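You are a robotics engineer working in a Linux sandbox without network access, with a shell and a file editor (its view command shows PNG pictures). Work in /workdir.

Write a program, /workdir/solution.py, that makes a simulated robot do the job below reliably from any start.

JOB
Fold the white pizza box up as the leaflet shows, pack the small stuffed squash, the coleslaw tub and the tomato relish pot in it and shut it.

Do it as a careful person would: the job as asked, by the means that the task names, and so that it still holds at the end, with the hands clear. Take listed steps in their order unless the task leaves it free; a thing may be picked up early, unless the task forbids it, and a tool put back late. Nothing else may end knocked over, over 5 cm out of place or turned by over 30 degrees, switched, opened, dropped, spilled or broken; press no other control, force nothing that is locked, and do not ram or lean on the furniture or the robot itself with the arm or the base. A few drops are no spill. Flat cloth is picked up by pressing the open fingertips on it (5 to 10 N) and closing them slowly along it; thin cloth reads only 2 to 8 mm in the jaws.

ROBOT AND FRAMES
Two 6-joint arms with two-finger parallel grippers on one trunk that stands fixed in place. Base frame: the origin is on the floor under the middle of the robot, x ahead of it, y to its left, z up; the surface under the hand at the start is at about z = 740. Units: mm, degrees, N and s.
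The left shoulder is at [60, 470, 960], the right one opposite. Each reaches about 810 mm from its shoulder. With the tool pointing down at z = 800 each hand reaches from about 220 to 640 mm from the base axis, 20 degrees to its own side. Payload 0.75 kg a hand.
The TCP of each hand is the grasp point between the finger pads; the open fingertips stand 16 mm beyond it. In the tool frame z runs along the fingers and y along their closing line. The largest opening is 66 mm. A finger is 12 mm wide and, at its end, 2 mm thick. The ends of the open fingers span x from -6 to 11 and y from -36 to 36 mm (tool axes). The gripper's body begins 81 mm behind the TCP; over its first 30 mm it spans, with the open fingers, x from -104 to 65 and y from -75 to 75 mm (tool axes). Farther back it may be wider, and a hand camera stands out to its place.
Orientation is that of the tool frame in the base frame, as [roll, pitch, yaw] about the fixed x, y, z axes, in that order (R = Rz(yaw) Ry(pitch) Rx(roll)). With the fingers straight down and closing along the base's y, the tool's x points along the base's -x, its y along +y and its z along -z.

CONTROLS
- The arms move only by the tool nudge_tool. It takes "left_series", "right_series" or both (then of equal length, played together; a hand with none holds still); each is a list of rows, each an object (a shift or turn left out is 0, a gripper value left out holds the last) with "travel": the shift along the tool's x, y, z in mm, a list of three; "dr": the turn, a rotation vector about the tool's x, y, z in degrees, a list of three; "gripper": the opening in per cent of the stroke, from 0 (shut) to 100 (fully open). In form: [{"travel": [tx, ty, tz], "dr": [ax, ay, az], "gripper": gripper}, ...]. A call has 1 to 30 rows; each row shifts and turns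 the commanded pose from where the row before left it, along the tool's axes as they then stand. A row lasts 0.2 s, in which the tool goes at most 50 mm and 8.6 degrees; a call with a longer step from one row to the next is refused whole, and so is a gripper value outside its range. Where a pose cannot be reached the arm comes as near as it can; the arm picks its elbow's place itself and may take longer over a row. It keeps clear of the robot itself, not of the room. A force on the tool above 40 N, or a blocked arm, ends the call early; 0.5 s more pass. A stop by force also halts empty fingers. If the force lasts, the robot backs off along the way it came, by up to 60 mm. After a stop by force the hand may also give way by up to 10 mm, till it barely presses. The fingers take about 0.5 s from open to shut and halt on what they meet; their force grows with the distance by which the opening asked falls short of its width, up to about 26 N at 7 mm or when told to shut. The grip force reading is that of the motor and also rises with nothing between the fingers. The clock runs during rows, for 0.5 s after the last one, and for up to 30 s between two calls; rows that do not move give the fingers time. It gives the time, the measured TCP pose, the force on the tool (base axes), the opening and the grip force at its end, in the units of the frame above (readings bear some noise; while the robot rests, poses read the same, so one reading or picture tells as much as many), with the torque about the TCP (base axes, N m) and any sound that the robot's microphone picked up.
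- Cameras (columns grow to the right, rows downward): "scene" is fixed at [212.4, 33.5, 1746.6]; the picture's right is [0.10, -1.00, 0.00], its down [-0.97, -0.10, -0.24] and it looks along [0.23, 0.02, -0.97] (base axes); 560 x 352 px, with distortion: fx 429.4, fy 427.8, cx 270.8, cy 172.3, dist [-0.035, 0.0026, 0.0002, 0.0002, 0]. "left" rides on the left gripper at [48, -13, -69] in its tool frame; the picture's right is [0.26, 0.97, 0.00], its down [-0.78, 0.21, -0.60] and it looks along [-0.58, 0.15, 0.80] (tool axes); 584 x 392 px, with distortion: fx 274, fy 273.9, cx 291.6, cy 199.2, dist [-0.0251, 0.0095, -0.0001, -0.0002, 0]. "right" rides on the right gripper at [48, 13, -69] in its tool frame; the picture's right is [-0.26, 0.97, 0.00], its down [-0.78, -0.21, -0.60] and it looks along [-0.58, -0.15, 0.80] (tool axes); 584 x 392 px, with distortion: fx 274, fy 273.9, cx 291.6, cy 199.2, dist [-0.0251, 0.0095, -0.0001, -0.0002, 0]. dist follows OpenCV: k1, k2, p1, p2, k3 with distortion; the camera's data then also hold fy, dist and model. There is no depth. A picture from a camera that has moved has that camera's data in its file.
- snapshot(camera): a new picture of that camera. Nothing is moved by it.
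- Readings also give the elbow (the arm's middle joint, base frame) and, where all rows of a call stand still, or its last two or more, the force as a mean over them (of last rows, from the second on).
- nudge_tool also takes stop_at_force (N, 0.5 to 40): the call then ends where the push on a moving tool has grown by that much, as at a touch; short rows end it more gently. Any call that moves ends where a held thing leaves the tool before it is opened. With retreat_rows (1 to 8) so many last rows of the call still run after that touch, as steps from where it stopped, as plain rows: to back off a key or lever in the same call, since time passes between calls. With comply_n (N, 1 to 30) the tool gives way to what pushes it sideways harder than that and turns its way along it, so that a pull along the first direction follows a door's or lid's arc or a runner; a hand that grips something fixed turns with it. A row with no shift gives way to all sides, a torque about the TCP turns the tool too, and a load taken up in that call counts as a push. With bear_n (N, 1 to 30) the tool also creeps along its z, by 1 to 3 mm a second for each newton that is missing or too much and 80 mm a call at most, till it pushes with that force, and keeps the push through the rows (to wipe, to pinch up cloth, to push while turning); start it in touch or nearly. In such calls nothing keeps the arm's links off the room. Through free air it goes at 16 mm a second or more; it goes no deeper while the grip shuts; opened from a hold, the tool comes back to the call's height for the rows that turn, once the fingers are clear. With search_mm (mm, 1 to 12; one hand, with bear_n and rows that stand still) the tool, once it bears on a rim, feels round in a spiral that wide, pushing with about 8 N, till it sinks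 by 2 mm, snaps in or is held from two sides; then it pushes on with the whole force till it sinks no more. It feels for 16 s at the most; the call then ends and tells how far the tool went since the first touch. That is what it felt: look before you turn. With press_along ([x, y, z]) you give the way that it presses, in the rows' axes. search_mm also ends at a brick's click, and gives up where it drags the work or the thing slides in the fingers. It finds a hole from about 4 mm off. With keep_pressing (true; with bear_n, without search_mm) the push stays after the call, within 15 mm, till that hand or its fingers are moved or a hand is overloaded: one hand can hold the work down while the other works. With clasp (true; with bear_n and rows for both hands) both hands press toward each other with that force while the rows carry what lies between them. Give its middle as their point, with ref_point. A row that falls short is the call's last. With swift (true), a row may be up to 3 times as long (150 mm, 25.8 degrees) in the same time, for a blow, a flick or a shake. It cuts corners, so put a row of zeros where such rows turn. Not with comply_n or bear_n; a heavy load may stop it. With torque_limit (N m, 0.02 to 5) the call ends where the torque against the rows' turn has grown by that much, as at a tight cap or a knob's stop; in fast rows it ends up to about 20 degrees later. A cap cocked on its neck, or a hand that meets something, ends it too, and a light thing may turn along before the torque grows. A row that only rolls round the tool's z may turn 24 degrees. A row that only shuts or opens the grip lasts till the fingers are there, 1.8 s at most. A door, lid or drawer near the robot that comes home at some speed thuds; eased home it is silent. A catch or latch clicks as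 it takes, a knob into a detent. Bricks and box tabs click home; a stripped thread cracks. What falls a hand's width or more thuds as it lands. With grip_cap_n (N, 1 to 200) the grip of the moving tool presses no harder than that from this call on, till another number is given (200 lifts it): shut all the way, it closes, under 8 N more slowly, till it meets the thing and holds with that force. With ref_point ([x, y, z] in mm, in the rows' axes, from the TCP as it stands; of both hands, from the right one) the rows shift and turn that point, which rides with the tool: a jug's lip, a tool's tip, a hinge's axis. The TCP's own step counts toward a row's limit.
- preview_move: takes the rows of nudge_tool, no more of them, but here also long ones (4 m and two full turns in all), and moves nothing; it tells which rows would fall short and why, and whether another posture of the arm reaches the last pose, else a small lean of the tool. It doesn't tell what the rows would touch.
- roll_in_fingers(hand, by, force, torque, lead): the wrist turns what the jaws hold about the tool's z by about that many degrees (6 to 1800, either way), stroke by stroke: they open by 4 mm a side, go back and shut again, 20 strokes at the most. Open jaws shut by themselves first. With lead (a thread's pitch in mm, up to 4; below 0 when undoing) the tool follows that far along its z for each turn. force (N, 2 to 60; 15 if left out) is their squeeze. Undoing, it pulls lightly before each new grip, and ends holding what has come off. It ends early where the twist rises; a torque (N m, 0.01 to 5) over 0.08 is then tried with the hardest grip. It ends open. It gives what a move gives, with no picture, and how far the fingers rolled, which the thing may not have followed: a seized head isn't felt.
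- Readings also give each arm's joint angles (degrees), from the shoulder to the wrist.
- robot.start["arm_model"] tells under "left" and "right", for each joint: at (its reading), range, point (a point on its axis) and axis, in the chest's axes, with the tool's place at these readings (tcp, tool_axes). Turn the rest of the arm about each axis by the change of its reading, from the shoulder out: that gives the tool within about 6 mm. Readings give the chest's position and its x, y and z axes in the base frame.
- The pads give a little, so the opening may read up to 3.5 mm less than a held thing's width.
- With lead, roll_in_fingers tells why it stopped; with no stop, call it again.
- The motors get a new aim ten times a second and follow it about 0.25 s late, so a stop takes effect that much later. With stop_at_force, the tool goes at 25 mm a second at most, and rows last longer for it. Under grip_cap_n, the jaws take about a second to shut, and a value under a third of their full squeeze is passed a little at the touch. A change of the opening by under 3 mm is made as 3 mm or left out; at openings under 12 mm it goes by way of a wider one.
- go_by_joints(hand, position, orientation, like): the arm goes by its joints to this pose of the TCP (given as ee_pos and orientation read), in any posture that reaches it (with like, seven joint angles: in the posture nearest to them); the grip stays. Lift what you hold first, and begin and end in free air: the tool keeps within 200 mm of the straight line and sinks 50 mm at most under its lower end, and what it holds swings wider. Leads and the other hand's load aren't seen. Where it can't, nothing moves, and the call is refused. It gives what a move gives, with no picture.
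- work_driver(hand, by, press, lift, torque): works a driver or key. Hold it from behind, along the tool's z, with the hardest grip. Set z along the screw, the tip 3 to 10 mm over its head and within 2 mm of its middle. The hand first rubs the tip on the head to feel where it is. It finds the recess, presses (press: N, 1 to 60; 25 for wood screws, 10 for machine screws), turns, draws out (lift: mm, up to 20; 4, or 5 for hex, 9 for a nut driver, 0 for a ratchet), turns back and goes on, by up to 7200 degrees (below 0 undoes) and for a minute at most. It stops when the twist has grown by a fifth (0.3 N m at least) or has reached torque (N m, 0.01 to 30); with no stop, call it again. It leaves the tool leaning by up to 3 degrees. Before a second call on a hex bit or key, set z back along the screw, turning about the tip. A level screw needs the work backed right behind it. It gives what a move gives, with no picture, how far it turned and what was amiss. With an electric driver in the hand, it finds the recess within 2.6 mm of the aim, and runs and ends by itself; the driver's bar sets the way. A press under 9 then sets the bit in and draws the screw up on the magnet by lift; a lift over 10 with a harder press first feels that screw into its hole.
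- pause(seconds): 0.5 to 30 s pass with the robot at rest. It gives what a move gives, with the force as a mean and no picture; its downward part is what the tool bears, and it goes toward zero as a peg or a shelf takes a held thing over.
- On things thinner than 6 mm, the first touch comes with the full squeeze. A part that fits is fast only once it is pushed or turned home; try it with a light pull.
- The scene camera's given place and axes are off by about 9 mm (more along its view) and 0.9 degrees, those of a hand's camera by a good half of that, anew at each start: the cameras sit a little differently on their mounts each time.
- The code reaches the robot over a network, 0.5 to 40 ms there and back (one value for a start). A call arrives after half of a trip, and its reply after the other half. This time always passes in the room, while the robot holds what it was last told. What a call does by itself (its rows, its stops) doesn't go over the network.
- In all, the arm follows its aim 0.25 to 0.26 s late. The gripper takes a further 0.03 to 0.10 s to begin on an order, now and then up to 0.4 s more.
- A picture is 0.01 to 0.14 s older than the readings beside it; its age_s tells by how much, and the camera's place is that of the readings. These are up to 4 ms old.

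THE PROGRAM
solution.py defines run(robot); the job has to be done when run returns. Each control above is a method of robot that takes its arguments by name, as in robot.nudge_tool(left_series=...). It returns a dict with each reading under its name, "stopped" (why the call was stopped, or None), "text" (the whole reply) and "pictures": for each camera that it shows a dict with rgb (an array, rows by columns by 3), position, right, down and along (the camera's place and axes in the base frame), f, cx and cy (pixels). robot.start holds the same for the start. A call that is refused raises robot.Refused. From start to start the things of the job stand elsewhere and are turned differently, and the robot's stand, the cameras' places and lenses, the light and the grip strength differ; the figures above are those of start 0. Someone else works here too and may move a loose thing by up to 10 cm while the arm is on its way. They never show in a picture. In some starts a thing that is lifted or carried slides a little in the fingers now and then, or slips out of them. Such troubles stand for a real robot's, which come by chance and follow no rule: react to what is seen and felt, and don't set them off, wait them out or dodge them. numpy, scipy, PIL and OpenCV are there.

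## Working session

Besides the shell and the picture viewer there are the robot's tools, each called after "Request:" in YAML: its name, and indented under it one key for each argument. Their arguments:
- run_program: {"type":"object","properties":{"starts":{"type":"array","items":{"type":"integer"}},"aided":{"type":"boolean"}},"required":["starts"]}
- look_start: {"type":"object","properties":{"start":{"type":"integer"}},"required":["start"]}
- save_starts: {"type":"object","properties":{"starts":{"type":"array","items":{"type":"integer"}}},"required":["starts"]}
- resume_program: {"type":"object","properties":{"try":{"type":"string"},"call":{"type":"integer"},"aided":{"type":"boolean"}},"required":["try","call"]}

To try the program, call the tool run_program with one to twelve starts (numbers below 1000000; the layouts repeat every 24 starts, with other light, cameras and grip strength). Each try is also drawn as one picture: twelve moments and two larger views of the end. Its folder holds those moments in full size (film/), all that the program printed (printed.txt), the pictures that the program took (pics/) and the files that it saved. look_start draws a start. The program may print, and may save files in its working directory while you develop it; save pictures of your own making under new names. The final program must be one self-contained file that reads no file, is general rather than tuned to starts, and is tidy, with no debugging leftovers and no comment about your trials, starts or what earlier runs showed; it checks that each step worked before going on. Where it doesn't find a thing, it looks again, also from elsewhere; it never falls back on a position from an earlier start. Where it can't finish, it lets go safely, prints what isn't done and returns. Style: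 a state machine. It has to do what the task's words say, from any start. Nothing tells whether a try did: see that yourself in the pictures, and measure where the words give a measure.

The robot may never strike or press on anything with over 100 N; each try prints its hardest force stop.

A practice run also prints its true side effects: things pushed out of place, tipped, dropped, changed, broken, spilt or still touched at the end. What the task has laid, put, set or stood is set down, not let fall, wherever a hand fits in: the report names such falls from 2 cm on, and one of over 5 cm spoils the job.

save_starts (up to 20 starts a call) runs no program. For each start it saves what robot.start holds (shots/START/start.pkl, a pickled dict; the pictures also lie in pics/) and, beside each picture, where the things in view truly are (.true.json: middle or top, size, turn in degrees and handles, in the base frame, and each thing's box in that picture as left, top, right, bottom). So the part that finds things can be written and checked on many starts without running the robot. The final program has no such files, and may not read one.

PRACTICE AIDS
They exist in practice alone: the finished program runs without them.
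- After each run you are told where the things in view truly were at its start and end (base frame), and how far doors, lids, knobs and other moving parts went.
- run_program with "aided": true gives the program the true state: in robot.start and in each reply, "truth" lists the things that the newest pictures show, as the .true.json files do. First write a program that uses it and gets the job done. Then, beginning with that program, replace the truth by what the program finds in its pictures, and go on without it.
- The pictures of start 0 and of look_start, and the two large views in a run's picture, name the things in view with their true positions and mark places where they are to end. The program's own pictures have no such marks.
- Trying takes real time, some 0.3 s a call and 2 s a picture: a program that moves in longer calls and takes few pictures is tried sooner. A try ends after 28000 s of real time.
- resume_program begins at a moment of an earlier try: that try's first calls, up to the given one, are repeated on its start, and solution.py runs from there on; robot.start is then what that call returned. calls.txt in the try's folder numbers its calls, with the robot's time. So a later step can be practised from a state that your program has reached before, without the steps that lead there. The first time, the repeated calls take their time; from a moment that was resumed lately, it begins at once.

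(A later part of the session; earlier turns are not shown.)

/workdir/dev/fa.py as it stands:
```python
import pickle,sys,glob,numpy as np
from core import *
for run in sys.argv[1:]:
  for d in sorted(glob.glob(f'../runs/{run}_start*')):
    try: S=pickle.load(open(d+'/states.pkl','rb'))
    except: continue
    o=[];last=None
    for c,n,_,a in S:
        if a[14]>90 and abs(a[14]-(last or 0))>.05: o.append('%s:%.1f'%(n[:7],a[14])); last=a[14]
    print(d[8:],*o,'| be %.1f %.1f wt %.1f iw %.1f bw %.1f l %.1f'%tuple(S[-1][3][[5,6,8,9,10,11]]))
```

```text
truly, at the start (base frame, mm): white pizza box middle [396.0, -75.0, 741.0], turned 169.0 degrees; small stuffed squash middle [540.0, 224.0, 768.0], turned -95.0 degrees; white pizza box inside top [396.0, -76.0, 743.0], turned 169.0 degrees; coleslaw tub middle [420.0, 234.0, 769.0], turned -95.0 degrees; tomato relish pot middle [343.0, 241.0, 765.0], turned -95.0 degrees; cherry cheese board middle [465.0, 230.0, 745.0], turned -95.0 degrees; white pizza box inner wall middle [429.0, 89.0, 741.0], turned to -0.0 degrees (shut 90.0, open 0.0); white pizza box right side middle [273.0, -50.0, 741.0], turned to 0.0 degrees (shut 90.0, open 0.0); white pizza box back wall middle [375.0, -184.0, 741.0], turned to -0.0 degrees (shut 90.0, open 0.0); white pizza box wall top middle [423.0, 62.0, 741.0], turned to -0.0 degrees (shut 90.0, open 0.0); white pizza box right front ear middle [294.0, 60.0, 741.0], turned to -0.0 degrees (shut 90.0, open 0.0); white pizza box right back ear middle [251.0, -159.0, 741.0], turned to 0.0 degrees (shut 90.0, open 0.0); white pizza box front wall middle [418.0, 35.0, 741.0], turned to -0.0 degrees (shut 90.0, open 0.0); white pizza box left side middle [520.0, -99.0, 741.0], turned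 to 0.0 degrees (shut 90.0, open 0.0); white pizza box lid middle [354.0, -288.0, 741.0], turned to -0.0 degrees (shut 90.0, open 0.0); white pizza box left back ear middle [499.0, -207.0, 741.0], turned to 0.0 degrees (shut 90.0, open 0.0)
truly, at the end (base frame, mm): white pizza box middle [410.0, -130.0, 741.0], turned 117.0 degrees; small stuffed squash middle [394.0, -93.0, 761.0], turned -64.0 degrees; white pizza box inside top [409.0, -131.0, 743.0], turned 117.0 degrees; coleslaw tub middle [454.0, -156.0, 762.0], turned 85.0 degrees; tomato relish pot middle [396.0, -189.0, 758.0], turned 136.0 degrees; white pizza box left back ear middle [372.0, -232.0, 765.0], turned to 97.0 degrees (shut 90.0, open 0.0); checked napkin middle [603.0, -705.0, 760.0], its own corners [[695.0, -662.0, 741.0], [656.0, -754.0, 741.0], [617.0, -821.0, 756.0], [504.0, -583.0, 741.0]], 30% lying open; white pizza box left lid wing middle [452.0, -218.0, 769.0], turned to 88.0 degrees (shut 90.0, open 0.0); white pizza box left side middle [456.0, -221.0, 766.0], turned to 91.2 degrees (shut 90.0, open 0.0); cherry cheese board middle [465.0, 230.0, 745.0], turned -95.0 degrees; white pizza box back wall middle [333.0, -169.0, 766.0], turned to 90.5 degrees (shut 90.0, open 0.0)
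truly, parts that move: white pizza box inner wall turns from 90 (shut) to 0 (open) degrees: -0 at the start, -1.9 to 102.9 on the way, 92.3 at the end; white pizza box right side turns from 90 (shut) to 0 (open) degrees: 0 at the start, 0 to 146.8 on the way, 91.2 at the end; white pizza box back wall turns from 90 (shut) to 0 (open) degrees: -0 at the start, -1 to 90.8 on the way, 90.5 at the end; white pizza box wall top turns from 90 (shut) to 0 (open) degrees: -0 at the start, -0 to 136.5 on the way, 86.8 at the end; white pizza box right front ear turns from 90 (shut) to 0 (open) degrees: -0 at the start, -24.9 to 124.6 on the way, 89.6 at the end; white pizza box right back ear turns from 90 (shut) to 0 (open) degrees: 0 at the start, -25.2 to 172 on the way, 97.7 at the end; white pizza box front wall turns from 90 (shut) to 0 (open) degrees: -0 at the start, -0.2 to 90.6 on the way, 89.4 at the end; white pizza box left side turns from 90 (shut) to 0 (open) degrees: 0 at the start, 0 to 148.1 on the way, 91.2 at the end

start 79: the program ran to its end; ended at 1200 s after 747 calls; force stops 1, the hardest at 40 N; side effects: none; picture: runs/105_start79/film.png
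truly, at the start (base frame, mm): white pizza box middle [320.0, -24.0, 741.0], turned 179.0 degrees; small stuffed squash middle [415.0, 276.0, 768.0], turned 88.0 degrees; white pizza box inside top [319.0, -26.0, 743.0], turned 179.0 degrees; coleslaw tub middle [535.0, 273.0, 769.0], turned 88.0 degrees; tomato relish pot middle [612.0, 271.0, 765.0], turned 88.0 degrees; white pizza box left side middle [446.0, -26.0, 741.0], turned to 0.0 degrees (shut 90.0, open 0.0); white pizza box front wall middle [322.0, 87.0, 741.0], turned to -0.0 degrees (shut 90.0, open 0.0); white pizza box back wall middle [318.0, -135.0, 741.0], turned to -0.0 degrees (shut 90.0, open 0.0); white pizza box wall top middle [322.0, 115.0, 741.0], turned to -0.0 degrees (shut 90.0, open 0.0); white pizza box left front ear middle [448.0, 86.0, 741.0], turned to -0.0 degrees (shut 90.0, open 0.0); white pizza box left back ear middle [443.0, -137.0, 741.0], turned to 0.0 degrees (shut 90.0, open 0.0); white pizza box right side middle [193.0, -22.0, 741.0], turned to -0.0 degrees (shut 90.0, open 0.0); white pizza box inner wall middle [323.0, 143.0, 741.0], turned to -0.0 degrees (shut 90.0, open 0.0); white pizza box right front ear middle [196.0, 91.0, 741.0], turned to -0.0 degrees (shut 90.0, open 0.0); white pizza box right back ear middle [192.0, -132.0, 741.0], turned to 0.0 degrees (shut 90.0, open 0.0); white pizza box lid middle [316.0, -241.0, 741.0], turned to -0.0 degrees (shut 90.0, open 0.0)
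truly, at the end (base frame, mm): white pizza box middle [361.0, -169.0, 741.0], turned 118.0 degrees; small stuffed squash middle [342.0, -132.0, 761.0], turned 118.0 degrees; white pizza box inside top [360.0, -170.0, 743.0], turned 118.0 degrees; coleslaw tub middle [408.0, -197.0, 762.0], turned -20.0 degrees; tomato relish pot middle [348.0, -227.0, 758.0], turned 17.0 degrees; white pizza box left back ear middle [324.0, -272.0, 766.0], turned to 96.3 degrees (shut 90.0, open 0.0); white pizza box left lid wing middle [405.0, -256.0, 771.0], turned to 88.0 degrees (shut 90.0, open 0.0); white pizza box left side middle [408.0, -259.0, 766.0], turned to 90.6 degrees (shut 90.0, open 0.0); checked napkin middle [553.0, -705.0, 760.0], its own corners [[645.0, -662.0, 741.0], [606.0, -754.0, 741.0], [567.0, -821.0, 756.0], [454.0, -583.0, 741.0]], 30% lying open; cherry cheese board middle [490.0, 274.0, 745.0], turned 88.0 degrees; white pizza box back wall middle [284.0, -209.0, 766.0], turned to 90.3 degrees (shut 90.0, open 0.0); white pizza box lid middle [357.0, -171.0, 790.0], turned to 90.4 degrees (shut 90.0, open 0.0)
truly, parts that move: white pizza box left side turns from 90 (shut) to 0 (open) degrees: 0 at the start, 0 to 145.6 on the way, 90.6 at the end; white pizza box front wall turns from 90 (shut) to 0 (open) degrees: -0 at the start, -0.2 to 90.5 on the way, 89.4 at the end; white pizza box back wall turns from 90 (shut) to 0 (open) degrees: -0 at the start, -1.4 to 90.7 on the way, 90.3 at the end; white pizza box wall top turns from 90 (shut) to 0 (open) degrees: -0 at the start, -0 to 139.3 on the way, 84.2 at the end; white pizza box left front ear turns from 90 (shut) to 0 (open) degrees: -0 at the start, -21.4 to 120 on the way, 89.6 at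 the end; white pizza box left back ear turns from 90 (shut) to 0 (open) degrees: 0 at the start, -21.7 to 168.8 on the way, 96.3 at the end; white pizza box right side turns from 90 (shut) to 0 (open) degrees: -0 at the start, -0 to 145 on the way, 90.4 at the end; white pizza box inner wall turns from 90 (shut) to 0 (open) degrees: -0 at the start, -2.5 to 98.7 on the way, 95 at the end

start 81: the program ran to its end; ended at 1070 s after 672 calls; force stops 1, the hardest at 42 N; side effects: none; picture: runs/105_start81/film.png
truly, at the start (base frame, mm): white pizza box middle [440.0, -197.0, 741.0], turned 166.0 degrees; small stuffed squash middle [475.0, 66.0, 768.0], turned -94.0 degrees; white pizza box inside top [439.0, -198.0, 743.0], turned 166.0 degrees; coleslaw tub middle [355.0, 74.0, 769.0], turned -94.0 degrees; tomato relish pot middle [279.0, 79.0, 765.0], turned -94.0 degrees; white pizza box right side middle [317.0, -166.0, 741.0], turned to 0.0 degrees (shut 90.0, open 0.0); white pizza box right back ear middle [291.0, -273.0, 741.0], turned to 0.0 degrees (shut 90.0, open 0.0); white pizza box back wall middle [413.0, -305.0, 741.0], turned to -0.0 degrees (shut 90.0, open 0.0); cherry cheese board middle [400.0, 71.0, 745.0], turned -94.0 degrees; white pizza box right front ear middle [345.0, -57.0, 741.0], turned to -0.0 degrees (shut 90.0, open 0.0); white pizza box front wall middle [467.0, -89.0, 741.0], turned to -0.0 degrees (shut 90.0, open 0.0); white pizza box right lid wing middle [273.0, -382.0, 741.0], turned to 0.0 degrees (shut 90.0, open 0.0); white pizza box lid middle [387.0, -407.0, 741.0], turned to 0.0 degrees (shut 90.0, open 0.0); white pizza box wall top middle [474.0, -62.0, 741.0], turned to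 -0.0 degrees (shut 90.0, open 0.0); white pizza box left side middle [562.0, -227.0, 741.0], turned to 0.0 degrees (shut 90.0, open 0.0); white pizza box left back ear middle [535.0, -335.0, 741.0], turned to 0.0 degrees (shut 90.0, open 0.0)
truly, at the end (base frame, mm): white pizza box middle [362.0, -170.0, 741.0], turned 117.0 degrees; small stuffed squash middle [334.0, -133.0, 761.0], turned 117.0 degrees; white pizza box inside top [361.0, -171.0, 743.0], turned 117.0 degrees; coleslaw tub middle [410.0, -192.0, 762.0], turned 51.0 degrees; tomato relish pot middle [350.0, -221.0, 758.0], turned 64.0 degrees; white pizza box left back ear middle [323.0, -273.0, 765.0], turned to 94.8 degrees (shut 90.0, open 0.0); white pizza box left lid wing middle [405.0, -258.0, 769.0], turned to 88.0 degrees (shut 90.0, open 0.0); white pizza box left side middle [408.0, -260.0, 766.0], turned to 91.1 degrees (shut 90.0, open 0.0); white pizza box back wall middle [285.0, -210.0, 766.0], turned to 90.3 degrees (shut 90.0, open 0.0); white pizza box lid middle [358.0, -172.0, 788.0], turned to 91.2 degrees (shut 90.0, open 0.0); pizza box leaflet middle [688.0, -350.0, 873.0], turned -94.0 degrees
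truly, parts that move: white pizza box right side turns from 90 (shut) to 0 (open) degrees: 0 at the start, 0 to 146.3 on the way, 91 at the end; white pizza box right back ear turns from 90 (shut) to 0 (open) degrees: 0 at the start, -23.3 to 172 on the way, 97.6 at the end; white pizza box back wall turns from 90 (shut) to 0 (open) degrees: -0 at the start, -1.8 to 90.6 on the way, 90.3 at the end; white pizza box right front ear turns from 90 (shut) to 0 (open) degrees: -0 at the start, -23 to 127.8 on the way, 89.7 at the end; white pizza box front wall turns from 90 (shut) to 0 (open) degrees: -0 at the start, -0.2 to 90.5 on the way, 89.4 at the end; white pizza box right lid wing turns from 90 (shut) to 0 (open) degrees: 0 at the start, 0 to 93.6 on the way, 88 at the end; white pizza box lid turns from 90 (shut) to 0 (open) degrees: 0 at the start, -0.7 to 91.2 on the way, 91.2 at the end; white pizza box wall top turns from 90 (shut) to 0 (open) degrees: -0 at the start, -0 to 140.2 on the way, 86.5 at the end

start 84: the program ran to its end; ended at 1078 s after 680 calls; force stops 0; side effects: none; picture: runs/105_start84/film.png
truly, at the start (base frame, mm): white pizza box middle [422.0, -164.0, 741.0], turned -180.0 degrees; small stuffed squash middle [593.0, 152.0, 768.0], turned -86.0 degrees; white pizza box inside top [422.0, -165.0, 743.0], turned -180.0 degrees; coleslaw tub middle [473.0, 145.0, 769.0], turned -86.0 degrees; tomato relish pot middle [396.0, 140.0, 765.0], turned -86.0 degrees; white pizza box right side middle [296.0, -164.0, 741.0], turned to -0.0 degrees (shut 90.0, open 0.0); white pizza box right front ear middle [296.0, -52.0, 741.0], turned to -0.0 degrees (shut 90.0, open 0.0); white pizza box front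 wall middle [422.0, -53.0, 741.0], turned to -0.0 degrees (shut 90.0, open 0.0); white pizza box right back ear middle [296.0, -275.0, 741.0], turned to 0.0 degrees (shut 90.0, open 0.0); white pizza box wall top middle [421.0, -25.0, 741.0], turned to -0.0 degrees (shut 90.0, open 0.0); white pizza box back wall middle [422.0, -275.0, 741.0], turned to -0.0 degrees (shut 90.0, open 0.0); white pizza box inner wall middle [421.0, 3.0, 741.0], turned to -0.0 degrees (shut 90.0, open 0.0); cherry cheese board middle [518.0, 147.0, 745.0], turned -86.0 degrees; white pizza box left side middle [548.0, -163.0, 741.0], turned to 0.0 degrees (shut 90.0, open 0.0); white pizza box left front ear middle [548.0, -51.0, 741.0], turned to -0.0 degrees (shut 90.0, open 0.0); white pizza box right lid wing middle [306.0, -385.0, 741.0], turned to 0.0 degrees (shut 90.0, open 0.0)
truly, at the end (base frame, mm): white pizza box middle [438.0, -124.0, 741.0], turned 120.0 degrees; small stuffed squash middle [411.0, -92.0, 761.0], turned 121.0 degrees; white pizza box inside top [436.0, -125.0, 743.0], turned 120.0 degrees; coleslaw tub middle [480.0, -148.0, 762.0], turned -177.0 degrees; tomato relish pot middle [424.0, -179.0, 758.0], turned 83.0 degrees; white pizza box left back ear middle [406.0, -229.0, 766.0], turned to 95.2 degrees (shut 90.0, open 0.0); white pizza box left side middle [489.0, -212.0, 766.0], turned to 89.6 degrees (shut 90.0, open 0.0); white pizza box back wall middle [363.0, -168.0, 766.0], turned to 90.6 degrees (shut 90.0, open 0.0)
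truly, parts that move: white pizza box right side turns from 90 (shut) to 0 (open) degrees: -0 at the start, -0 to 143.3 on the way, 90.6 at the end; white pizza box right front ear turns from 90 (shut) to 0 (open) degrees: -0 at the start, -15.8 to 124.6 on the way, 89.6 at the end; white pizza box front wall turns from 90 (shut) to 0 (open) degrees: -0 at the start, -0.2 to 90.5 on the way, 89.4 at the end; white pizza box right back ear turns from 90 (shut) to 0 (open) degrees: 0 at the start, -16.2 to 168.3 on the way, 96.2 at the end; white pizza box wall top turns from 90 (shut) to 0 (open) degrees: -0 at the start, -0 to 129.2 on the way, 87 at the end; white pizza box back wall turns from 90 (shut) to 0 (open) degrees: -0 at the start, -1.7 to 90.7 on the way, 90.6 at the end; white pizza box inner wall turns from 90 (shut) to 0 (open) degrees: -0 at the start, -2.2 to 98.7 on the way, 92.2 at the end; white pizza box left side turns from 90 (shut) to 0 (open) degrees: 0 at the start, 0 to 148.2 on the way, 89.6 at the end

start 89: the program ran to its end; ended at 1562 s after 935 calls; force stops 0; side effects: none; picture: runs/105_start89/film.png
truly, at the start (base frame, mm): white pizza box middle [366.0, -7.0, 741.0], turned -167.0 degrees; small stuffed squash middle [273.0, 270.0, 768.0], turned 93.0 degrees; white pizza box inside top [367.0, -9.0, 743.0], turned -167.0 degrees; coleslaw tub middle [393.0, 278.0, 769.0], turned 93.0 degrees; tomato relish pot middle [470.0, 282.0, 765.0], turned 93.0 degrees; white pizza box right side middle [244.0, -36.0, 741.0], turned to 0.0 degrees (shut 90.0, open 0.0); white pizza box right front ear middle [218.0, 74.0, 741.0], turned to -0.0 degrees (shut 90.0, open 0.0); white pizza box front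 wall middle [341.0, 101.0, 741.0], turned to -0.0 degrees (shut 90.0, open 0.0); white pizza box right back ear middle [269.0, -144.0, 741.0], turned to 0.0 degrees (shut 90.0, open 0.0); white pizza box wall top middle [335.0, 128.0, 741.0], turned to -0.0 degrees (shut 90.0, open 0.0); white pizza box back wall middle [392.0, -115.0, 741.0], turned to -0.0 degrees (shut 90.0, open 0.0); white pizza box inner wall middle [328.0, 155.0, 741.0], turned to -0.0 degrees (shut 90.0, open 0.0); white pizza box left side middle [489.0, 22.0, 741.0], turned to 0.0 degrees (shut 90.0, open 0.0); cherry cheese board middle [348.0, 275.0, 745.0], turned 93.0 degrees; white pizza box left front ear middle [463.0, 131.0, 741.0], turned to -0.0 degrees (shut 90.0, open 0.0); white pizza box left back ear middle [514.0, -86.0, 741.0], turned to 0.0 degrees (shut 90.0, open 0.0)
truly, at the end (base frame, mm): white pizza box middle [392.0, -126.0, 741.0], turned 120.0 degrees; small stuffed squash middle [346.0, -68.0, 761.0], turned 122.0 degrees; white pizza box inside top [390.0, -127.0, 743.0], turned 120.0 degrees; coleslaw tub middle [408.0, -90.0, 762.0], turned 91.0 degrees; tomato relish pot middle [362.0, -164.0, 758.0], turned 62.0 degrees; white pizza box left lid wing middle [301.0, -305.0, 846.0], turned to 41.2 degrees (shut 90.0, open 0.0); white pizza box left side middle [442.0, -214.0, 766.0], turned to 88.9 degrees (shut 90.0, open 0.0); white pizza box lid flap middle [211.0, -229.0, 910.0], turned to 98.2 degrees (shut 90.0, open 0.0); white pizza box left back ear middle [359.0, -230.0, 766.0], turned to 97.2 degrees (shut 90.0, open 0.0); white pizza box wall top middle [464.0, -84.0, 791.0], turned to 84.7 degrees (shut 90.0, open 0.0); white pizza box lid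 middle [239.0, -213.0, 836.0], turned to 13.7 degrees (shut 90.0, open 0.0); white pizza box inner wall middle [461.0, -86.0, 767.0], turned to 94.4 degrees (shut 90.0, open 0.0); white pizza box front wall middle [467.0, -83.0, 766.0], turned to 89.4 degrees (shut 90.0, open 0.0); white pizza box back wall middle [300.0, -178.0, 757.0], turned to 38.3 degrees (shut 90.0, open 0.0); cherry cheese board middle [348.0, 275.0, 745.0], turned 93.0 degrees; white pizza box right lid wing middle [194.0, -113.0, 848.0], turned to 50.9 degrees (shut 90.0, open 0.0)
truly, parts that move: white pizza box right side turns from 90 (shut) to 0 (open) degrees: 0 at the start, 0 to 147.1 on the way, 88.9 at the end; white pizza box right front ear turns from 90 (shut) to 0 (open) degrees: -0 at the start, -25.6 to 126.5 on the way, 89.6 at the end; white pizza box front wall turns from 90 (shut) to 0 (open) degrees: -0 at the start, -0.2 to 90.4 on the way, 89.4 at the end; white pizza box right back ear turns from 90 (shut) to 0 (open) degrees: 0 at the start, -25.9 to 166.5 on the way, 94.4 at the end; white pizza box wall top turns from 90 (shut) to 0 (open) degrees: -0 at the start, -0 to 131.6 on the way, 84.7 at the end; white pizza box back wall turns from 90 (shut) to 0 (open) degrees: -0 at the start, -1.4 to 90.7 on the way, 38.3 at the end; white pizza box inner wall turns from 90 (shut) to 0 (open) degrees: -0 at the start, -2.2 to 110.3 on the way, 94.4 at the end; white pizza box left side turns from 90 (shut) to 0 (open) degrees: 0 at the start, 0 to 146.5 on the way, 88.9 at the end

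start 90: the program ran to its end; ended at 1075 s after 653 calls; force stops 2, the hardest at 40 N; side effects: none; picture: runs/105_start90/film.png
truly, at the start (base frame, mm): white pizza box middle [511.0, -321.0, 741.0], turned -171.0 degrees; small stuffed squash middle [597.0, 101.0, 768.0], turned -54.0 degrees; white pizza box inside top [511.0, -322.0, 743.0], turned -171.0 degrees; coleslaw tub middle [501.0, 30.0, 769.0], turned -54.0 degrees; tomato relish pot middle [439.0, -15.0, 765.0], turned -54.0 degrees; white pizza box right front ear middle [369.0, -229.0, 741.0], turned to -0.0 degrees (shut 90.0, open 0.0); white pizza box right side middle [386.0, -340.0, 741.0], turned to 0.0 degrees (shut 90.0, open 0.0); white pizza box front wall middle [494.0, -211.0, 741.0], turned to -0.0 degrees (shut 90.0, open 0.0); white pizza box wall top middle [490.0, -183.0, 741.0], turned to -0.0 degrees (shut 90.0, open 0.0); white pizza box inner wall middle [486.0, -156.0, 741.0], turned to -0.0 degrees (shut 90.0, open 0.0); cherry cheese board middle [537.0, 57.0, 745.0], turned -54.0 degrees; white pizza box right back ear middle [403.0, -449.0, 741.0], turned to 0.0 degrees (shut 90.0, open 0.0); white pizza box left front ear middle [619.0, -191.0, 741.0], turned to -0.0 degrees (shut 90.0, open 0.0); white pizza box back wall middle [528.0, -431.0, 741.0], turned to -0.0 degrees (shut 90.0, open 0.0); white pizza box left side middle [636.0, -302.0, 741.0], turned to 0.0 degrees (shut 90.0, open 0.0); white pizza box right lid wing middle [429.0, -556.0, 741.0], turned to 0.0 degrees (shut 90.0, open 0.0)
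truly, at the end (base frame, mm): white pizza box middle [397.0, -177.0, 741.0], turned 118.0 degrees; small stuffed squash middle [363.0, -144.0, 761.0], turned 117.0 degrees; white pizza box inside top [396.0, -178.0, 743.0], turned 118.0 degrees; coleslaw tub middle [433.0, -204.0, 762.0], turned 104.0 degrees; tomato relish pot middle [378.0, -232.0, 758.0], turned 163.0 degrees; white pizza box left back ear middle [359.0, -281.0, 766.0], turned to 93.9 degrees (shut 90.0, open 0.0); white pizza box left lid wing middle [440.0, -265.0, 770.0], turned to 87.8 degrees (shut 90.0, open 0.0); white pizza box left side middle [444.0, -267.0, 766.0], turned to 89.4 degrees (shut 90.0, open 0.0); white pizza box back wall middle [320.0, -217.0, 766.0], turned to 89.9 degrees (shut 90.0, open 0.0); white pizza box lid middle [393.0, -179.0, 789.0], turned to 91.3 degrees (shut 90.0, open 0.0)
truly, parts that move: white pizza box right front ear turns from 90 (shut) to 0 (open) degrees: -0 at the start, -24.7 to 125.6 on the way, 89.6 at the end; white pizza box right side turns from 90 (shut) to 0 (open) degrees: 0 at the start, 0 to 146.7 on the way, 90 at the end; white pizza box front wall turns from 90 (shut) to 0 (open) degrees: -0 at the start, -0.2 to 90.5 on the way, 89.4 at the end; white pizza box wall top turns from 90 (shut) to 0 (open) degrees: -0 at the start, -0.1 to 144.6 on the way, 91.4 at the end; white pizza box inner wall turns from 90 (shut) to 0 (open) degrees: -0 at the start, -2.5 to 103.6 on the way, 87.8 at the end; white pizza box right back ear turns from 90 (shut) to 0 (open) degrees: 0 at the start, -25 to 168.4 on the way, 94.2 at the end; white pizza box left front ear turns from 90 (shut) to 0 (open) degrees: -0 at the start, -25.4 to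 123.2 on the way, 89.6 at the end; white pizza box back wall turns from 90 (shut) to 0 (open) degrees: -0 at the start, -1.1 to 90.6 on the way, 89.9 at the end
```

```bash
cd /workdir; python3 sum.py 105 94 89 | cut -c1-3500
```

```text
89  SURVEY|0  SIDES|18 >D380,-211,13 fs 17|39 fs 40|55 fs 73|70 fs 87|86 >S438,-189,-6 ns 15|109 ns 34|124 ns 70|139 ns 87|154  EARS|154 Orb|165 Orb|176 Orb|185 >S391,-208,44 Orb|203  ROLL|203 wt 15 15|220 wt 23 23|237 wt 36|251 wt 36 74|267  FRONT|267 fw 16|283 fw ? nfe=72[est 83] 30|297  FRONT|297 fw nfe=72[est 84] ? 49  FRONT|318 Loc <click, click>  EARS|337 Sec|348 Sec|359  FLAPS|359 >S445,-87,-9 fwg 20 20[est 26]|386 fwg 20[est 26] ? 42|402 nw 18|417 nw 51|433 fl 20|448 fl 60|464 fl 98|480  LID|480 Rai nw=51[est 38] ?|527 >S420,-59,-12 Rai ?|556 >S415,-59,-14 Rai ? ERR(-1.4,-12.0,1.3) nw=51[est 38]|585  PACK|585 re:.99(1,-8) co:.00(2,-7) sq:.80(8,-4) Pac re:.87(2,-7)|599 Pac co:.87(-2,-11)|611 Pac sq:.99(-3,-8)|623  LID|625 >S391,-131,-67 ? Cla 16[est 21] 16[est 21] ? 15[est 20] "the lid would not come down"|670 Cla 15[est 20] 15[est 20] ? 15[est 20] "the lid would not come down"|702 Cla 15 15 ? 14 "the lid would not come down"|736 Cla 14 14 ? 14 "the lid would not come down"|769 >S390,-131,-59 ? ? Cla 14 14 bw=38[est 50] 14[est 35] "the lid would not come down"|805 Cla 14[est 25] 14[est 25] 14[est 35] "the lid would not come down"|827 Cla 14[est 25] 14[est 25] 14[est 35] "the lid would not come down"|849 Cla 14 14 bw=38[est 50] 14[est 35] "the lid would not come down"|870 Cla 14[est 33] 14[est 21] 14[est 35] "the lid would not come down"|892 Cla 14[est 26] 14[est 26] 14[est 35] "the lid would not come down"|913 Cla 14[est 26] 14[est 24] 14[est 35] "the lid would not come down" "the job got no further than 'tuck lid'." 
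  END call 935 t 1562 cpu 125 ns=89 fs=89 nfe=90 ffe=90 nbe=94 fbe=97 fw=89 wt=85 iw=94 bw=38 l=14 nw=51 fwg=41 fl=98
94  SURVEY|0  SIDES|18 fs!16 16|33 >D317,-285,-2 fs!17 S40 25|55 >D317,-281,-2 fs!17 69|76 fs!20 86|90 >D396,-239,-3 >D396,-307,-1 ns!8 15|119 ns!5 "a move fell short"|125 "there is no room to work at the box"|126 "there is no room to work at the box"|127 "there is no room to work at the box"|128 "there is no room to work at the box"|128 "there is no room to work at the box"|128 "there is no room to work at the box"|128 "there is no room to work at the box"|128 "there is no room to work at the box" "the job got no further than 'raise sides" 
  END call 128 t 199 cpu 10 ns=15 fs=85
```

```bash
cd /workdir; grep -h PRINT runs/105_start*/out.txt | sort | uniq -c | sort -rn; cd dev; python3 fa.py 105 | sed 's/ bend.*press/ press/' | cut -c1-150
```

```text
     11 PRINT tuck lid: the lid would not come down
     10 PRINT The box is folded, packed and shut.
      8 PRINT raise sides: there is no room to work at the box
      6 PRINT raise lid: the left camera does not show the box well enough
      2 PRINT raise sides: the card did not come up
      1 PRINT raise sides: a move fell short
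      1 PRINT pack: the relish pot is not where it was
      1 PRINT pack: some of the food is not to be seen
      1 PRINT crease roll: the card did not come up
      1 PRINT bend flaps: the card did not come up
      1 PRINT Not done: the job got no further than 'tuck lid'.
      1 PRINT Not done: the job got no further than 'raise sides'.
105_start75 press_l:98.4 | be 97.7 97.0 wt 86.8 iw 92.3 bw 90.5 l 90.9
105_start76 press_l:98.2 | be 97.4 95.9 wt 85.4 iw 93.7 bw 89.3 l 91.7
105_start79 press_l:98.4 | be 96.2 96.3 wt 84.2 iw 95.0 bw 90.3 l 90.4
105_start80 press_l:98.2 | be 98.4 97.0 wt 90.9 iw 88.3 bw 90.5 l 91.1
105_start81 press_l:98.4 | be 97.6 94.8 wt 86.5 iw 92.6 bw 90.3 l 91.2
105_start84 press_l:97.7 | be 96.2 95.3 wt 87.0 iw 92.2 bw 90.6 l 91.7
105_start85 press_l:98.2 | be 96.8 97.3 wt 89.7 iw 89.4 bw 90.0 l 90.8
105_start89 bend_fl:98.3 raise_l:98.8 raise_l:98.9 tuck_li:98.8 tuck_li:98.7 tuck_li:98.3 tuck_li:98.2 | be 94.4 97.2 wt 84.7 iw 94.4 bw 38.3 l 13.7
105_start90 press_l:98.1 | be 94.2 94.0 wt 91.4 iw 87.8 bw 89.9 l 91.3
105_start92 press_l:98.2 | be 94.4 93.7 wt 83.7 iw 95.4 bw 90.5 l 90.5
105_start94 | be 0.4 -6.4 wt -0.0 iw -0.0 bw 0.0 l 0.0
105_start95 press_l:98.2 | be 96.9 95.3 wt 87.4 iw 91.8 bw 90.7 l 90.7
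```

```bash
cd /workdir; ls; wc -l src/*; cat build.sh; cat seg.sh
```

```text
build.sh
dev
last.sh
mk.sh
mont.py
pics
res.py
runs
seg.sh
shots
sol_100.py
solution.py
src
src_093
src_099
st.py
start0
sum.py
v
    93 src/a_geom.py
   356 src/b_arm.py
   191 src/c_card.py
   264 src/d_see.py
   123 src/e_room.py
   405 src/f_work.py
   393 src/g_fold.py
   216 src/h_lid.py
   277 src/i_pack.py
   129 src/j_main.py
  2447 total
#!/bin/bash
# build.sh [dev file]: core.py = library for offline tests; solution.py = library (+ dev hook)
cd /workdir; cat src/*.py > dev/core.py; cat src/*.py ${1:+dev/$1.py} > solution.py
#!/bin/bash
# seg.sh RUN_startK from_call to_call
awk -v a=$2 -v b=$3 '/^== /{n=$4} /^   [0-9]+ /{n=$1} n>=a && n<=b' runs/$1/out.txt | sed 's/<carry_out//; s/carry_out/co/g' | cut -c1-${4:-230}
```

```bash
cd /workdir; cat src/j_main.py; cat src/h_lid.py
```

```text
# ---------------------------------------------------------------- the job

class Job:
    """The state machine. A state looks at what is left to do, does one piece of it and names the state that follows."""

    PATIENCE = 22

    def __init__(self, robot):
        self.work, self.visits = Workplace(robot), collections.Counter()

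    def run(self, state="survey"):
        while state != "done":
            self.visits[state] += 1
            if self.visits[state] > self.PATIENCE:
                print(f"Not done: the job got no further than '{state.replace('_', ' ')}'.")
                break
            try:
                state = getattr(self, state)()
                self.work.setbacks = 0
            except (Setback, self.work.robot.Refused, ValueError, cv2.error) as trouble:
                print(f"{state.replace('_', ' ')}: {trouble}")
                self.visits[state] += 1
                self.work.setbacks += 1
                self.work.let_go()

    def step(self, tasks, later=()):
        """Carry out a step for one of the tasks; tells whether there was any."""
        if tasks:
            step = self.work.choose(tasks, later)
            if not step:
                raise Setback("there is no room to work at the box")
            self.work.enlist(step.side)
            step.carry_out(self.work)
        return bool(tasks)

    def strokes(self, creases, kind=Stroke):
        """Tasks for the creases that do not stand yet, the most advanced first."""
        angles = self.work.box.angles
        return [kind.options(crease) for crease in sorted(creases, key=lambda crease: -angles[crease.panel])
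                if angles[crease.panel] + angles[INNER] * (crease.panel == TOP) < crease.rest]

    def orbits(self, kind, corners):
        return [kind.options(corner) for corner in corners if self.work.box.angles[EARS[corner]] < kind.LEAST]

    def locked(self):
        """The front wall looks locked, and its tabs were heard to go in or have had many tries to."""
        return front_locked(self.work.box) and ("click" in self.work.heard or self.visits["lock_front"] > 6)

    def survey(self):
        self.work.survey()
        return "raise_sides"

    def raise_sides(self):
        return "raise_sides" if self.step(self.strokes(SIDE_CREASES), self.orbits(Orbit, EARS)) else "turn_ears"

    def turn_ears(self):
        return "turn_ears" if self.step(self.orbits(Orbit, EARS), [Lock.options()]) else "crease_roll"

    def crease_roll(self):
        return "crease_roll" if self.step(self.strokes([ROLL_CREASE]), [Lock.options()]) else "raise_front"

    def raise_front(self):
        return "raise_front" if self.step(self.strokes([WALL_CREASE], WallStroke), [Lock.options()]) else "set_front"

    def set_front(self):
        self.step([WallStroke.options(UPRIGHT_CREASE)], [Lock.options()])
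        return "lock_front" if self.work.box.angles[FRONT] > UPRIGHT_CREASE.rest else "raise_front"

    def lock_front(self):
        if not self.locked():
            self.step([Lock.options()])
        return "square_ears" if self.locked() else "lock_front" if front_stands(self.work.box) else "raise_front"

    def square_ears(self):
        tasks = self.orbits(SecondOrbit, [(-1, -1), (1, -1)])
        return "square_ears" if self.step(tasks, self.strokes(LID_CREASES)) else "bend_flaps"

    def bend_flaps(self):
        later = [RaiseLid.options(self.work.box)]
        return "bend_flaps" if self.step(self.strokes(LID_CREASES), later) else "raise_lid"

    def raise_lid(self):
        if lid_angle(self.work.box) > 62:
            return "pack"
        self.step([RaiseLid.options(self.work.box)])
        return "raise_lid"

    def pack(self):
        work = self.work
        left = [food for food in FOODS if food not in work.packed]
        if not left:
            work.check_packing()
            return "tuck_lid" if len(work.packed) == len(FOODS) else "pack"
        if any(food not in work.items for food in left):
            work.find_food([food for food in left if food not in work.items])
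        tasks = [task for task in (Pack.options(work, work.items[food]) for food in left) if task]
        steps = (work.choose([task], tasks[index + 1:]) for index, task in enumerate(tasks))
        step = next(filter(None, steps), None) or Fetch.option(work, work.items[left[0]])
        if not step:
            work.doubt(work.items[left[0]])
            raise Setback(f"the {left[0].name} is out of reach")
        work.enlist(step.side)
        step.carry_out(work)
        return "pack"

    def tuck_lid(self):
        if lid_tucked(self.work.box):
            return "press_lid"
        self.step([[Clasp(self.work.box)]])
        return "tuck_lid"

    def press_lid(self):
        if not lid_tucked(self.work.box):
            return "tuck_lid"
        if lid_angle(self.work.box) > 174:
            return "clear_hands"
        self.step([Press.options()])
        return "press_lid"

    def clear_hands(self):
        self.work.park(self.work.hands.values(), self.work.ceiling())
        print("The box is folded, packed and shut.")
        return "done"


def run(robot):
    Job(robot).run()


# ---------------------------------------------------------------- the lid

def by_lid(x, along, out, back, total):
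    """A point along the lid from its crease and out from its inner face, with the back wall and the lid at these angles."""
    return (vec(x, -WALL_Y - WALL * cosd(back), CARD / 2 + WALL * sind(back))
            + along * vec(0, -cosd(total), sind(total)) + out * vec(0, sind(total), cosd(total)))


class RaiseLid(Step):
    """The left hand holds the floor down. The right one lifts the lid by a wing, then takes it in the fork of its
    fingers and leans it far over the box, so that it stays standing."""
    side = -1
    PRESS, FARTHEST = 19, 152
    ANCHORS = (5, -79, 27), (16, -62, 26), (14, -80, 33)  # place, heading and tilt at which the hand clears the front wall

    def __init__(self, box, y, heading, tilt, wing, finger):
        ahead = vec(cosd(heading), sind(heading), 0)
        self.anchor = Way(vec(-20, y, CARD), frame(ahead * sind(tilt) - Z * cosd(tilt), -ahead), 0)
        self.wing, self.finger, self.flat = wing, finger, lid_angle(box) < 14
        self.keys = {-1: [self.anchor.shifted(Z * 90), self.anchor, self.retreat()],
                     1: [self.fork(22, back=90)] + [self.fork(angle) for angle in (22, 60, 97, 125, self.FARTHEST)]}
        self.more_keys = {1: [self.pinch(0, 50, 95), self.pinch(0, 50), self.pinch(62)]} if self.flat else {}

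    @classmethod
    def options(cls, box):
        return [cls(box, *anchor, wing, finger) for anchor in cls.ANCHORS for wing in (1, -1) for finger in (1, -1)]

    def retreat(self):
        return self.anchor.shifted(vec(-10, 170, 135))

    def pinch(self, angle, width=3, height=9, inset=2):
        return Way(by_lid(self.wing * (LID_X - inset), 75, height, angle, angle), about(0, -.45 * angle) @ frame(-Z, -X),
                   width, self.wing, grip=0 if width <= 3 else None)

    def fork(self, angle, width=OPEN, off=0, down=0, back=0):
        """The lower fingertip lies on the lid's outer face, and the flap between the fingers."""
        axes = about(0, np.clip(160 - angle, 12, 75)) @ frame(-Z, Y * self.finger)
        point = by_lid(0, 113 + np.clip((70 - angle) / 3, 0, 15), -CARD / 2 - off, min(angle, 90), angle)
        return Way(point - back * axes[:, 2], axes, width, -self.finger, down * vec(0, cosd(angle), -sind(angle)))

    def carry_out(self, work):
        left = work.left
        work.approach(left, self.anchor.shifted(Z * 90)._replace(width=OPEN))
        work.glide(left, work.placed([self.anchor.shifted(Z * 60), self.anchor.shifted(Z * 10)]), grip_cap_n=200)
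        work.touch(left, self.anchor._replace(push=-Z * self.PRESS))
        if self.flat:
            self.lift(work)
        self.lean_over(work)
        for panel, angle, doubt in ((BACK, 46, 7), (LID, 30, 7), (NEAR_WING, 38, 6), (FAR_WING, 38, 6), (FLAP, 100, 3)):
            work.box = work.box.bent(panel, angle, doubt)
        work.park([work.right], work.ceiling() + 15)
        work.glide(left, [left.here()._replace(width=OPEN)] * 3)
        if not work.see(left) or work.box.doubts[[BACK, LID]].max() > 4:
            work.find(left, (BACK, LID))

    def lift(self, work):
        hand = work.right
        work.approach(hand, self.pinch(0, OPEN, 95, 6))
        work.home_in(hand, work.placed([self.pinch(0, 52, 50, 6), self.pinch(0, 52, 9, 6)]))
        closing = [self.pinch(0, *way) for way in ((36, 6, 4), (28, 7, 3), (20, 8), (12, 9))]
        work.move(hand, work.placed(closing + [self.pinch(0)] * 4), grip_cap_n=200)
        if not 1 < hand.opening < 7:
            raise Setback("the lid's wing is not between the fingers")
        if not work.move(hand, work.placed([self.pinch(angle) for angle in (10, 20, 30, 40, 50, 62)]), step=12, grip_cap_n=16):
            work.box = work.box.bent(BACK, 10, 8)
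            raise Setback("the lid's wing slipped away")
        work.wait(4)
        work.move(hand, work.placed([self.pinch(angle) for angle in (50, 40, 32)]), step=20)
        work.move(hand, work.placed([self.pinch(32, width, inset=5) for width in (15, 30, 45, 50)]))
        work.box = work.box.bent(BACK, 21, 6).bent(WINGS[self.wing], 50, 4)
        work.withdraw(hand, [self.pinch(32, 50, inset=5).shifted(Z * 50), self.pinch(0, OPEN, 160, 5)])
        if lid_angle(work.box) < 14:
            raise Setback("the lid has not come up")

    def lean_over(self, work):
        hand, left, start = work.right, work.left, lid_angle(work.box)
        work.travel(hand, self.fork(start, off=9, back=90).placed(work.box), work.ceiling() + 30)
        work.home_in(hand, work.placed([self.fork(start, off=9, back=55)]), within=2.5)
        work.glide(hand, work.placed([self.fork(start, off=9)]), step=20)
        work.move(hand, work.placed([self.fork(angle) for angle in np.linspace(start, 97, 9)]), step=15, free=True)
        for more in (0, 3, 6):  # only a firm push toward its crease keeps the lid from shoving the box away
            work.move(hand, work.placed([self.fork(97, 46)] * 2 * (not more) + [self.fork(97, 46, down=8 + more)]), grip_cap_n=200)
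            if hand.force[2] > 7:
                break
        work.move(left, work.placed([self.anchor, self.anchor.shifted(-85 * self.anchor.axes[:, 2]), self.retreat()]))
        onward = ((105, 46, 7 + more), (115, 46, 5 + .7 * more), (125, 46, 3 + .3 * more), (135, 50, 0), (145, 50, 0), (self.FARTHEST, 50, 0))
        if work.move(hand, work.placed([self.fork(angle, width, down=down) for angle, width, down in onward]), step=12):
            work.wait(10)
        work.move(hand, work.placed([self.fork(angle, 52) for angle in (140, 130, 120)]
                                    + [self.fork(angle, off=.9 * (120 - angle)) for angle in (110, 100, 90, 80)]
                                    + [self.fork(80, off=36, back=60)]), step=15)


class Clasp(Step):
    """With shut fingers, each hand lays a wing in by its edge, and both bring the lid down between them.

    Near the end the fingers roll inward from the wings' edges onto the lid's, so that the walls can pass.
    """
    ALONG, LEAD, DRIFT, OUT, ROLLED = 105, 7, 19, 26.5, 147

    def __init__(self, box):
        self.back, self.start = box.angles[BACK], lid_angle(box)
        self.wings = {side: box.angles[wing] for side, wing in WINGS.items()}
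        self.keys = {side: [self.lookout(side), self.on_wing(side, self.start, 0, gap=45),
                            self.on_wing(side, self.start, .7), self.on_wing(side, 105, .7), self.on_wing(side, 122, 1),
                            self.on_wing(side, self.ROLLED, 1), self.on_lid(side, 173, 9), self.on_lid(side, 173, 12, gap=25, up=70)]
                     for side in WINGS}

    def point(self, x, along, out, total):
        share = np.clip((total - self.start) / (135 - self.start), 0, 1)
        return by_lid(x, along, out, self.back + (90 - self.back) * share, total) + Y * self.DRIFT * share

    @staticmethod
    def axes(side, total, out):
        trail = np.interp(total, [77, 110, 150, 175], [36, 28, 8, 0])
        return frame(-vec(side * sind(out), -cosd(out) * sind(trail), cosd(out) * cosd(trail)), -X)

    def lookout(self, side):
        return Way(vec(side * 185, -110, 225), self.axes(side, 175, self.OUT))

    def on_wing(self, side, total, share, press=0, gap=0):
        wing = self.wings[side] + (93 - self.wings[side]) * share
        x = LID_X + 40 * cosd(wing) + CARD / 2 * sind(wing) + 1.1 + gap
        return Way(self.point(side * x, self.ALONG, 40 * sind(wing) + self.LEAD, total), self.axes(side, total, self.OUT),
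                   0, push=-X * side * press)

    def on_lid(self, side, total, out, press=0, gap=0, up=0):
        fingers = self.axes(side, self.ROLLED, self.OUT)[:, 2]
        depth = (40 + self.LEAD + CARD / 2) / (fingers @ vec(0, sind(self.ROLLED), cosd(self.ROLLED)))
        along = self.ALONG - depth * (fingers @ vec(0, -cosd(self.ROLLED), sind(self.ROLLED)))
        axes = self.axes(side, total, out)
        contact = self.point(side * (LID_X + CARD / 2 + gap), along, -CARD / 2, total) + Z * up
        return Way(contact + axes @ vec(0, -side * (2.08 + .434 * depth), depth), axes, 0, push=-X * side * press)

    def both(self, work, way, poses, **options):
        return work.go({hand: work.placed([way(side, *pose) for pose in poses]) for side, hand in work.hands.items()}, **options)

    def carry_out(self, work):
        self.look(work)
        if lid_tucked(work.box):
            return
        self.__init__(work.box)
        for side, hand in work.hands.items():
            work.home_in(hand, work.placed([self.on_wing(side, self.start, 0, gap=gap) for gap in (45, 12)]), grip_cap_n=200)
        if self.lay_in(work):
            self.bring_down(work)
        self.leave(work)
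        box = work.box.bent(NEAR_WING, 52, 6).bent(FAR_WING, 52, 6)
        work.decide(work.right, [self.tucked(box), box.bent(BACK, 50, 6).bent(LID, 35, 6), box])
        if not lid_tucked(work.box):
            raise Setback("the lid would not come down")

    @staticmethod
    def tucked(box):
        return box.bent(BACK, 87, 3).bent(LID, 77, 6).bent(NEAR_WING, 89, 2).bent(FAR_WING, 89, 2)

    def look(self, work):
        """The lid and its wings have gone on springing back since they were last seen."""
        box = work.box
        shapes = [box.bent(BACK, back, 3.2).bent(LID, lid, 4).bent(NEAR_WING, wing, doubt).bent(FAR_WING, wing, doubt)
                  for back, lid, wing, doubt in ((46, 29, 42, 2.5), (46, 23, 49, 2.5), (*box.angles[[BACK, LID]], 45, 5))]
        work.approach(work.right, self.lookout(1), [box, *shapes, self.tucked(box)])
        work.travel(work.left, self.lookout(-1).placed(work.box), work.ceiling())
        work.align(work.left, [work.box, work.box.bent(NEAR_WING, 45, 6)])

    def lay_in(self, work):
        """Bend the wings in and take the lid over the box by them; tells whether they are still between the fingers."""
        laying = [(self.start, share, press) for share, press in ((0, 0), (.15, 0), (.3, 1), (.45, 2), (.6, 3), (.7, 4))]
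        rising = [(total, .7, 5) for total in np.linspace(self.start, max(self.start, 110), 6)[1:]]
        tucking = [[pose] * 2 for pose in ((114, .8, 6), (118, .9, 7), (122, 1, 8), (127, 1, 8), (132, 1, 8))]
        if not all(self.both(work, self.on_wing, poses) for poses in (laying, rising, *tucking)):
            return False
        sunk = sum(side * (hand.here().tcp() - hand.pose()[0]) for side, hand in work.hands.items())
        return sunk @ work.box.axes @ X < 17

    def bring_down(self, work):
        lowering = [(self.on_wing, (total, 1, 8)) for total in (137, 142, self.ROLLED)]
        rolling = [(self.on_lid, (self.ROLLED + k, out, 8)) for k, out in enumerate((21, 15, 9))]
        for way, pose in lowering + rolling + [(self.on_lid, (total, 9, 8)) for total in (154, 159, 164, 169, 173)]:
            if not self.both(work, way, [pose] * 2):
                return

    @staticmethod
    def leave(work):
        """Draw the shut fingers outward and up, then open the right hand for a look."""
        work.go({hand: [hand.here().shifted(work.box.axes @ vec(side * out, 0, up)) for out, up in ((0, 0), (15, 2), (25, 70))]
                 for side, hand in work.hands.items()})
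        work.park([work.left], work.ceiling())
        work.glide(work.right, [work.right.here().shifted(Z * 40)._replace(width=OPEN)])


class Press(Step):
    """Push the lid down until it is flush with the walls."""
    SPOT = vec(0, 52, WALL + CARD)

    def __init__(self, heading, tilt):
        self.way = Way(self.SPOT, lean(heading, tilt), 0)
        self.keys = {1: [self.way.shifted(Z * 85), self.way]}

    @classmethod
    def options(cls):
        return [cls(heading, tilt) for tilt in (0, 18) for heading in (90, 135, 45, 0, 180)]

    def carry_out(self, work):
        hand, above = work.right, self.way.shifted(Z * 85)._replace(width=OPEN)
        work.approach(hand, above)
        work.home_in(hand, work.placed([self.way.shifted(Z * 62)]), grip_cap_n=200)
        work.move(hand, work.placed([self.way]), step=8)
        for press in (3, 6, 9, 13, 17):
            if work.box.local(hand.tip())[2] > self.SPOT[2] + 1.5:
                work.move(hand, work.placed([self.way._replace(push=-Z * press)]))
        work.wait(8)
        work.box = work.box.bent(BACK, 89, 2).bent(LID, 88, 5)
        work.withdraw(hand, [self.way, self.way.shifted(Z * 40), above], [LID])
```

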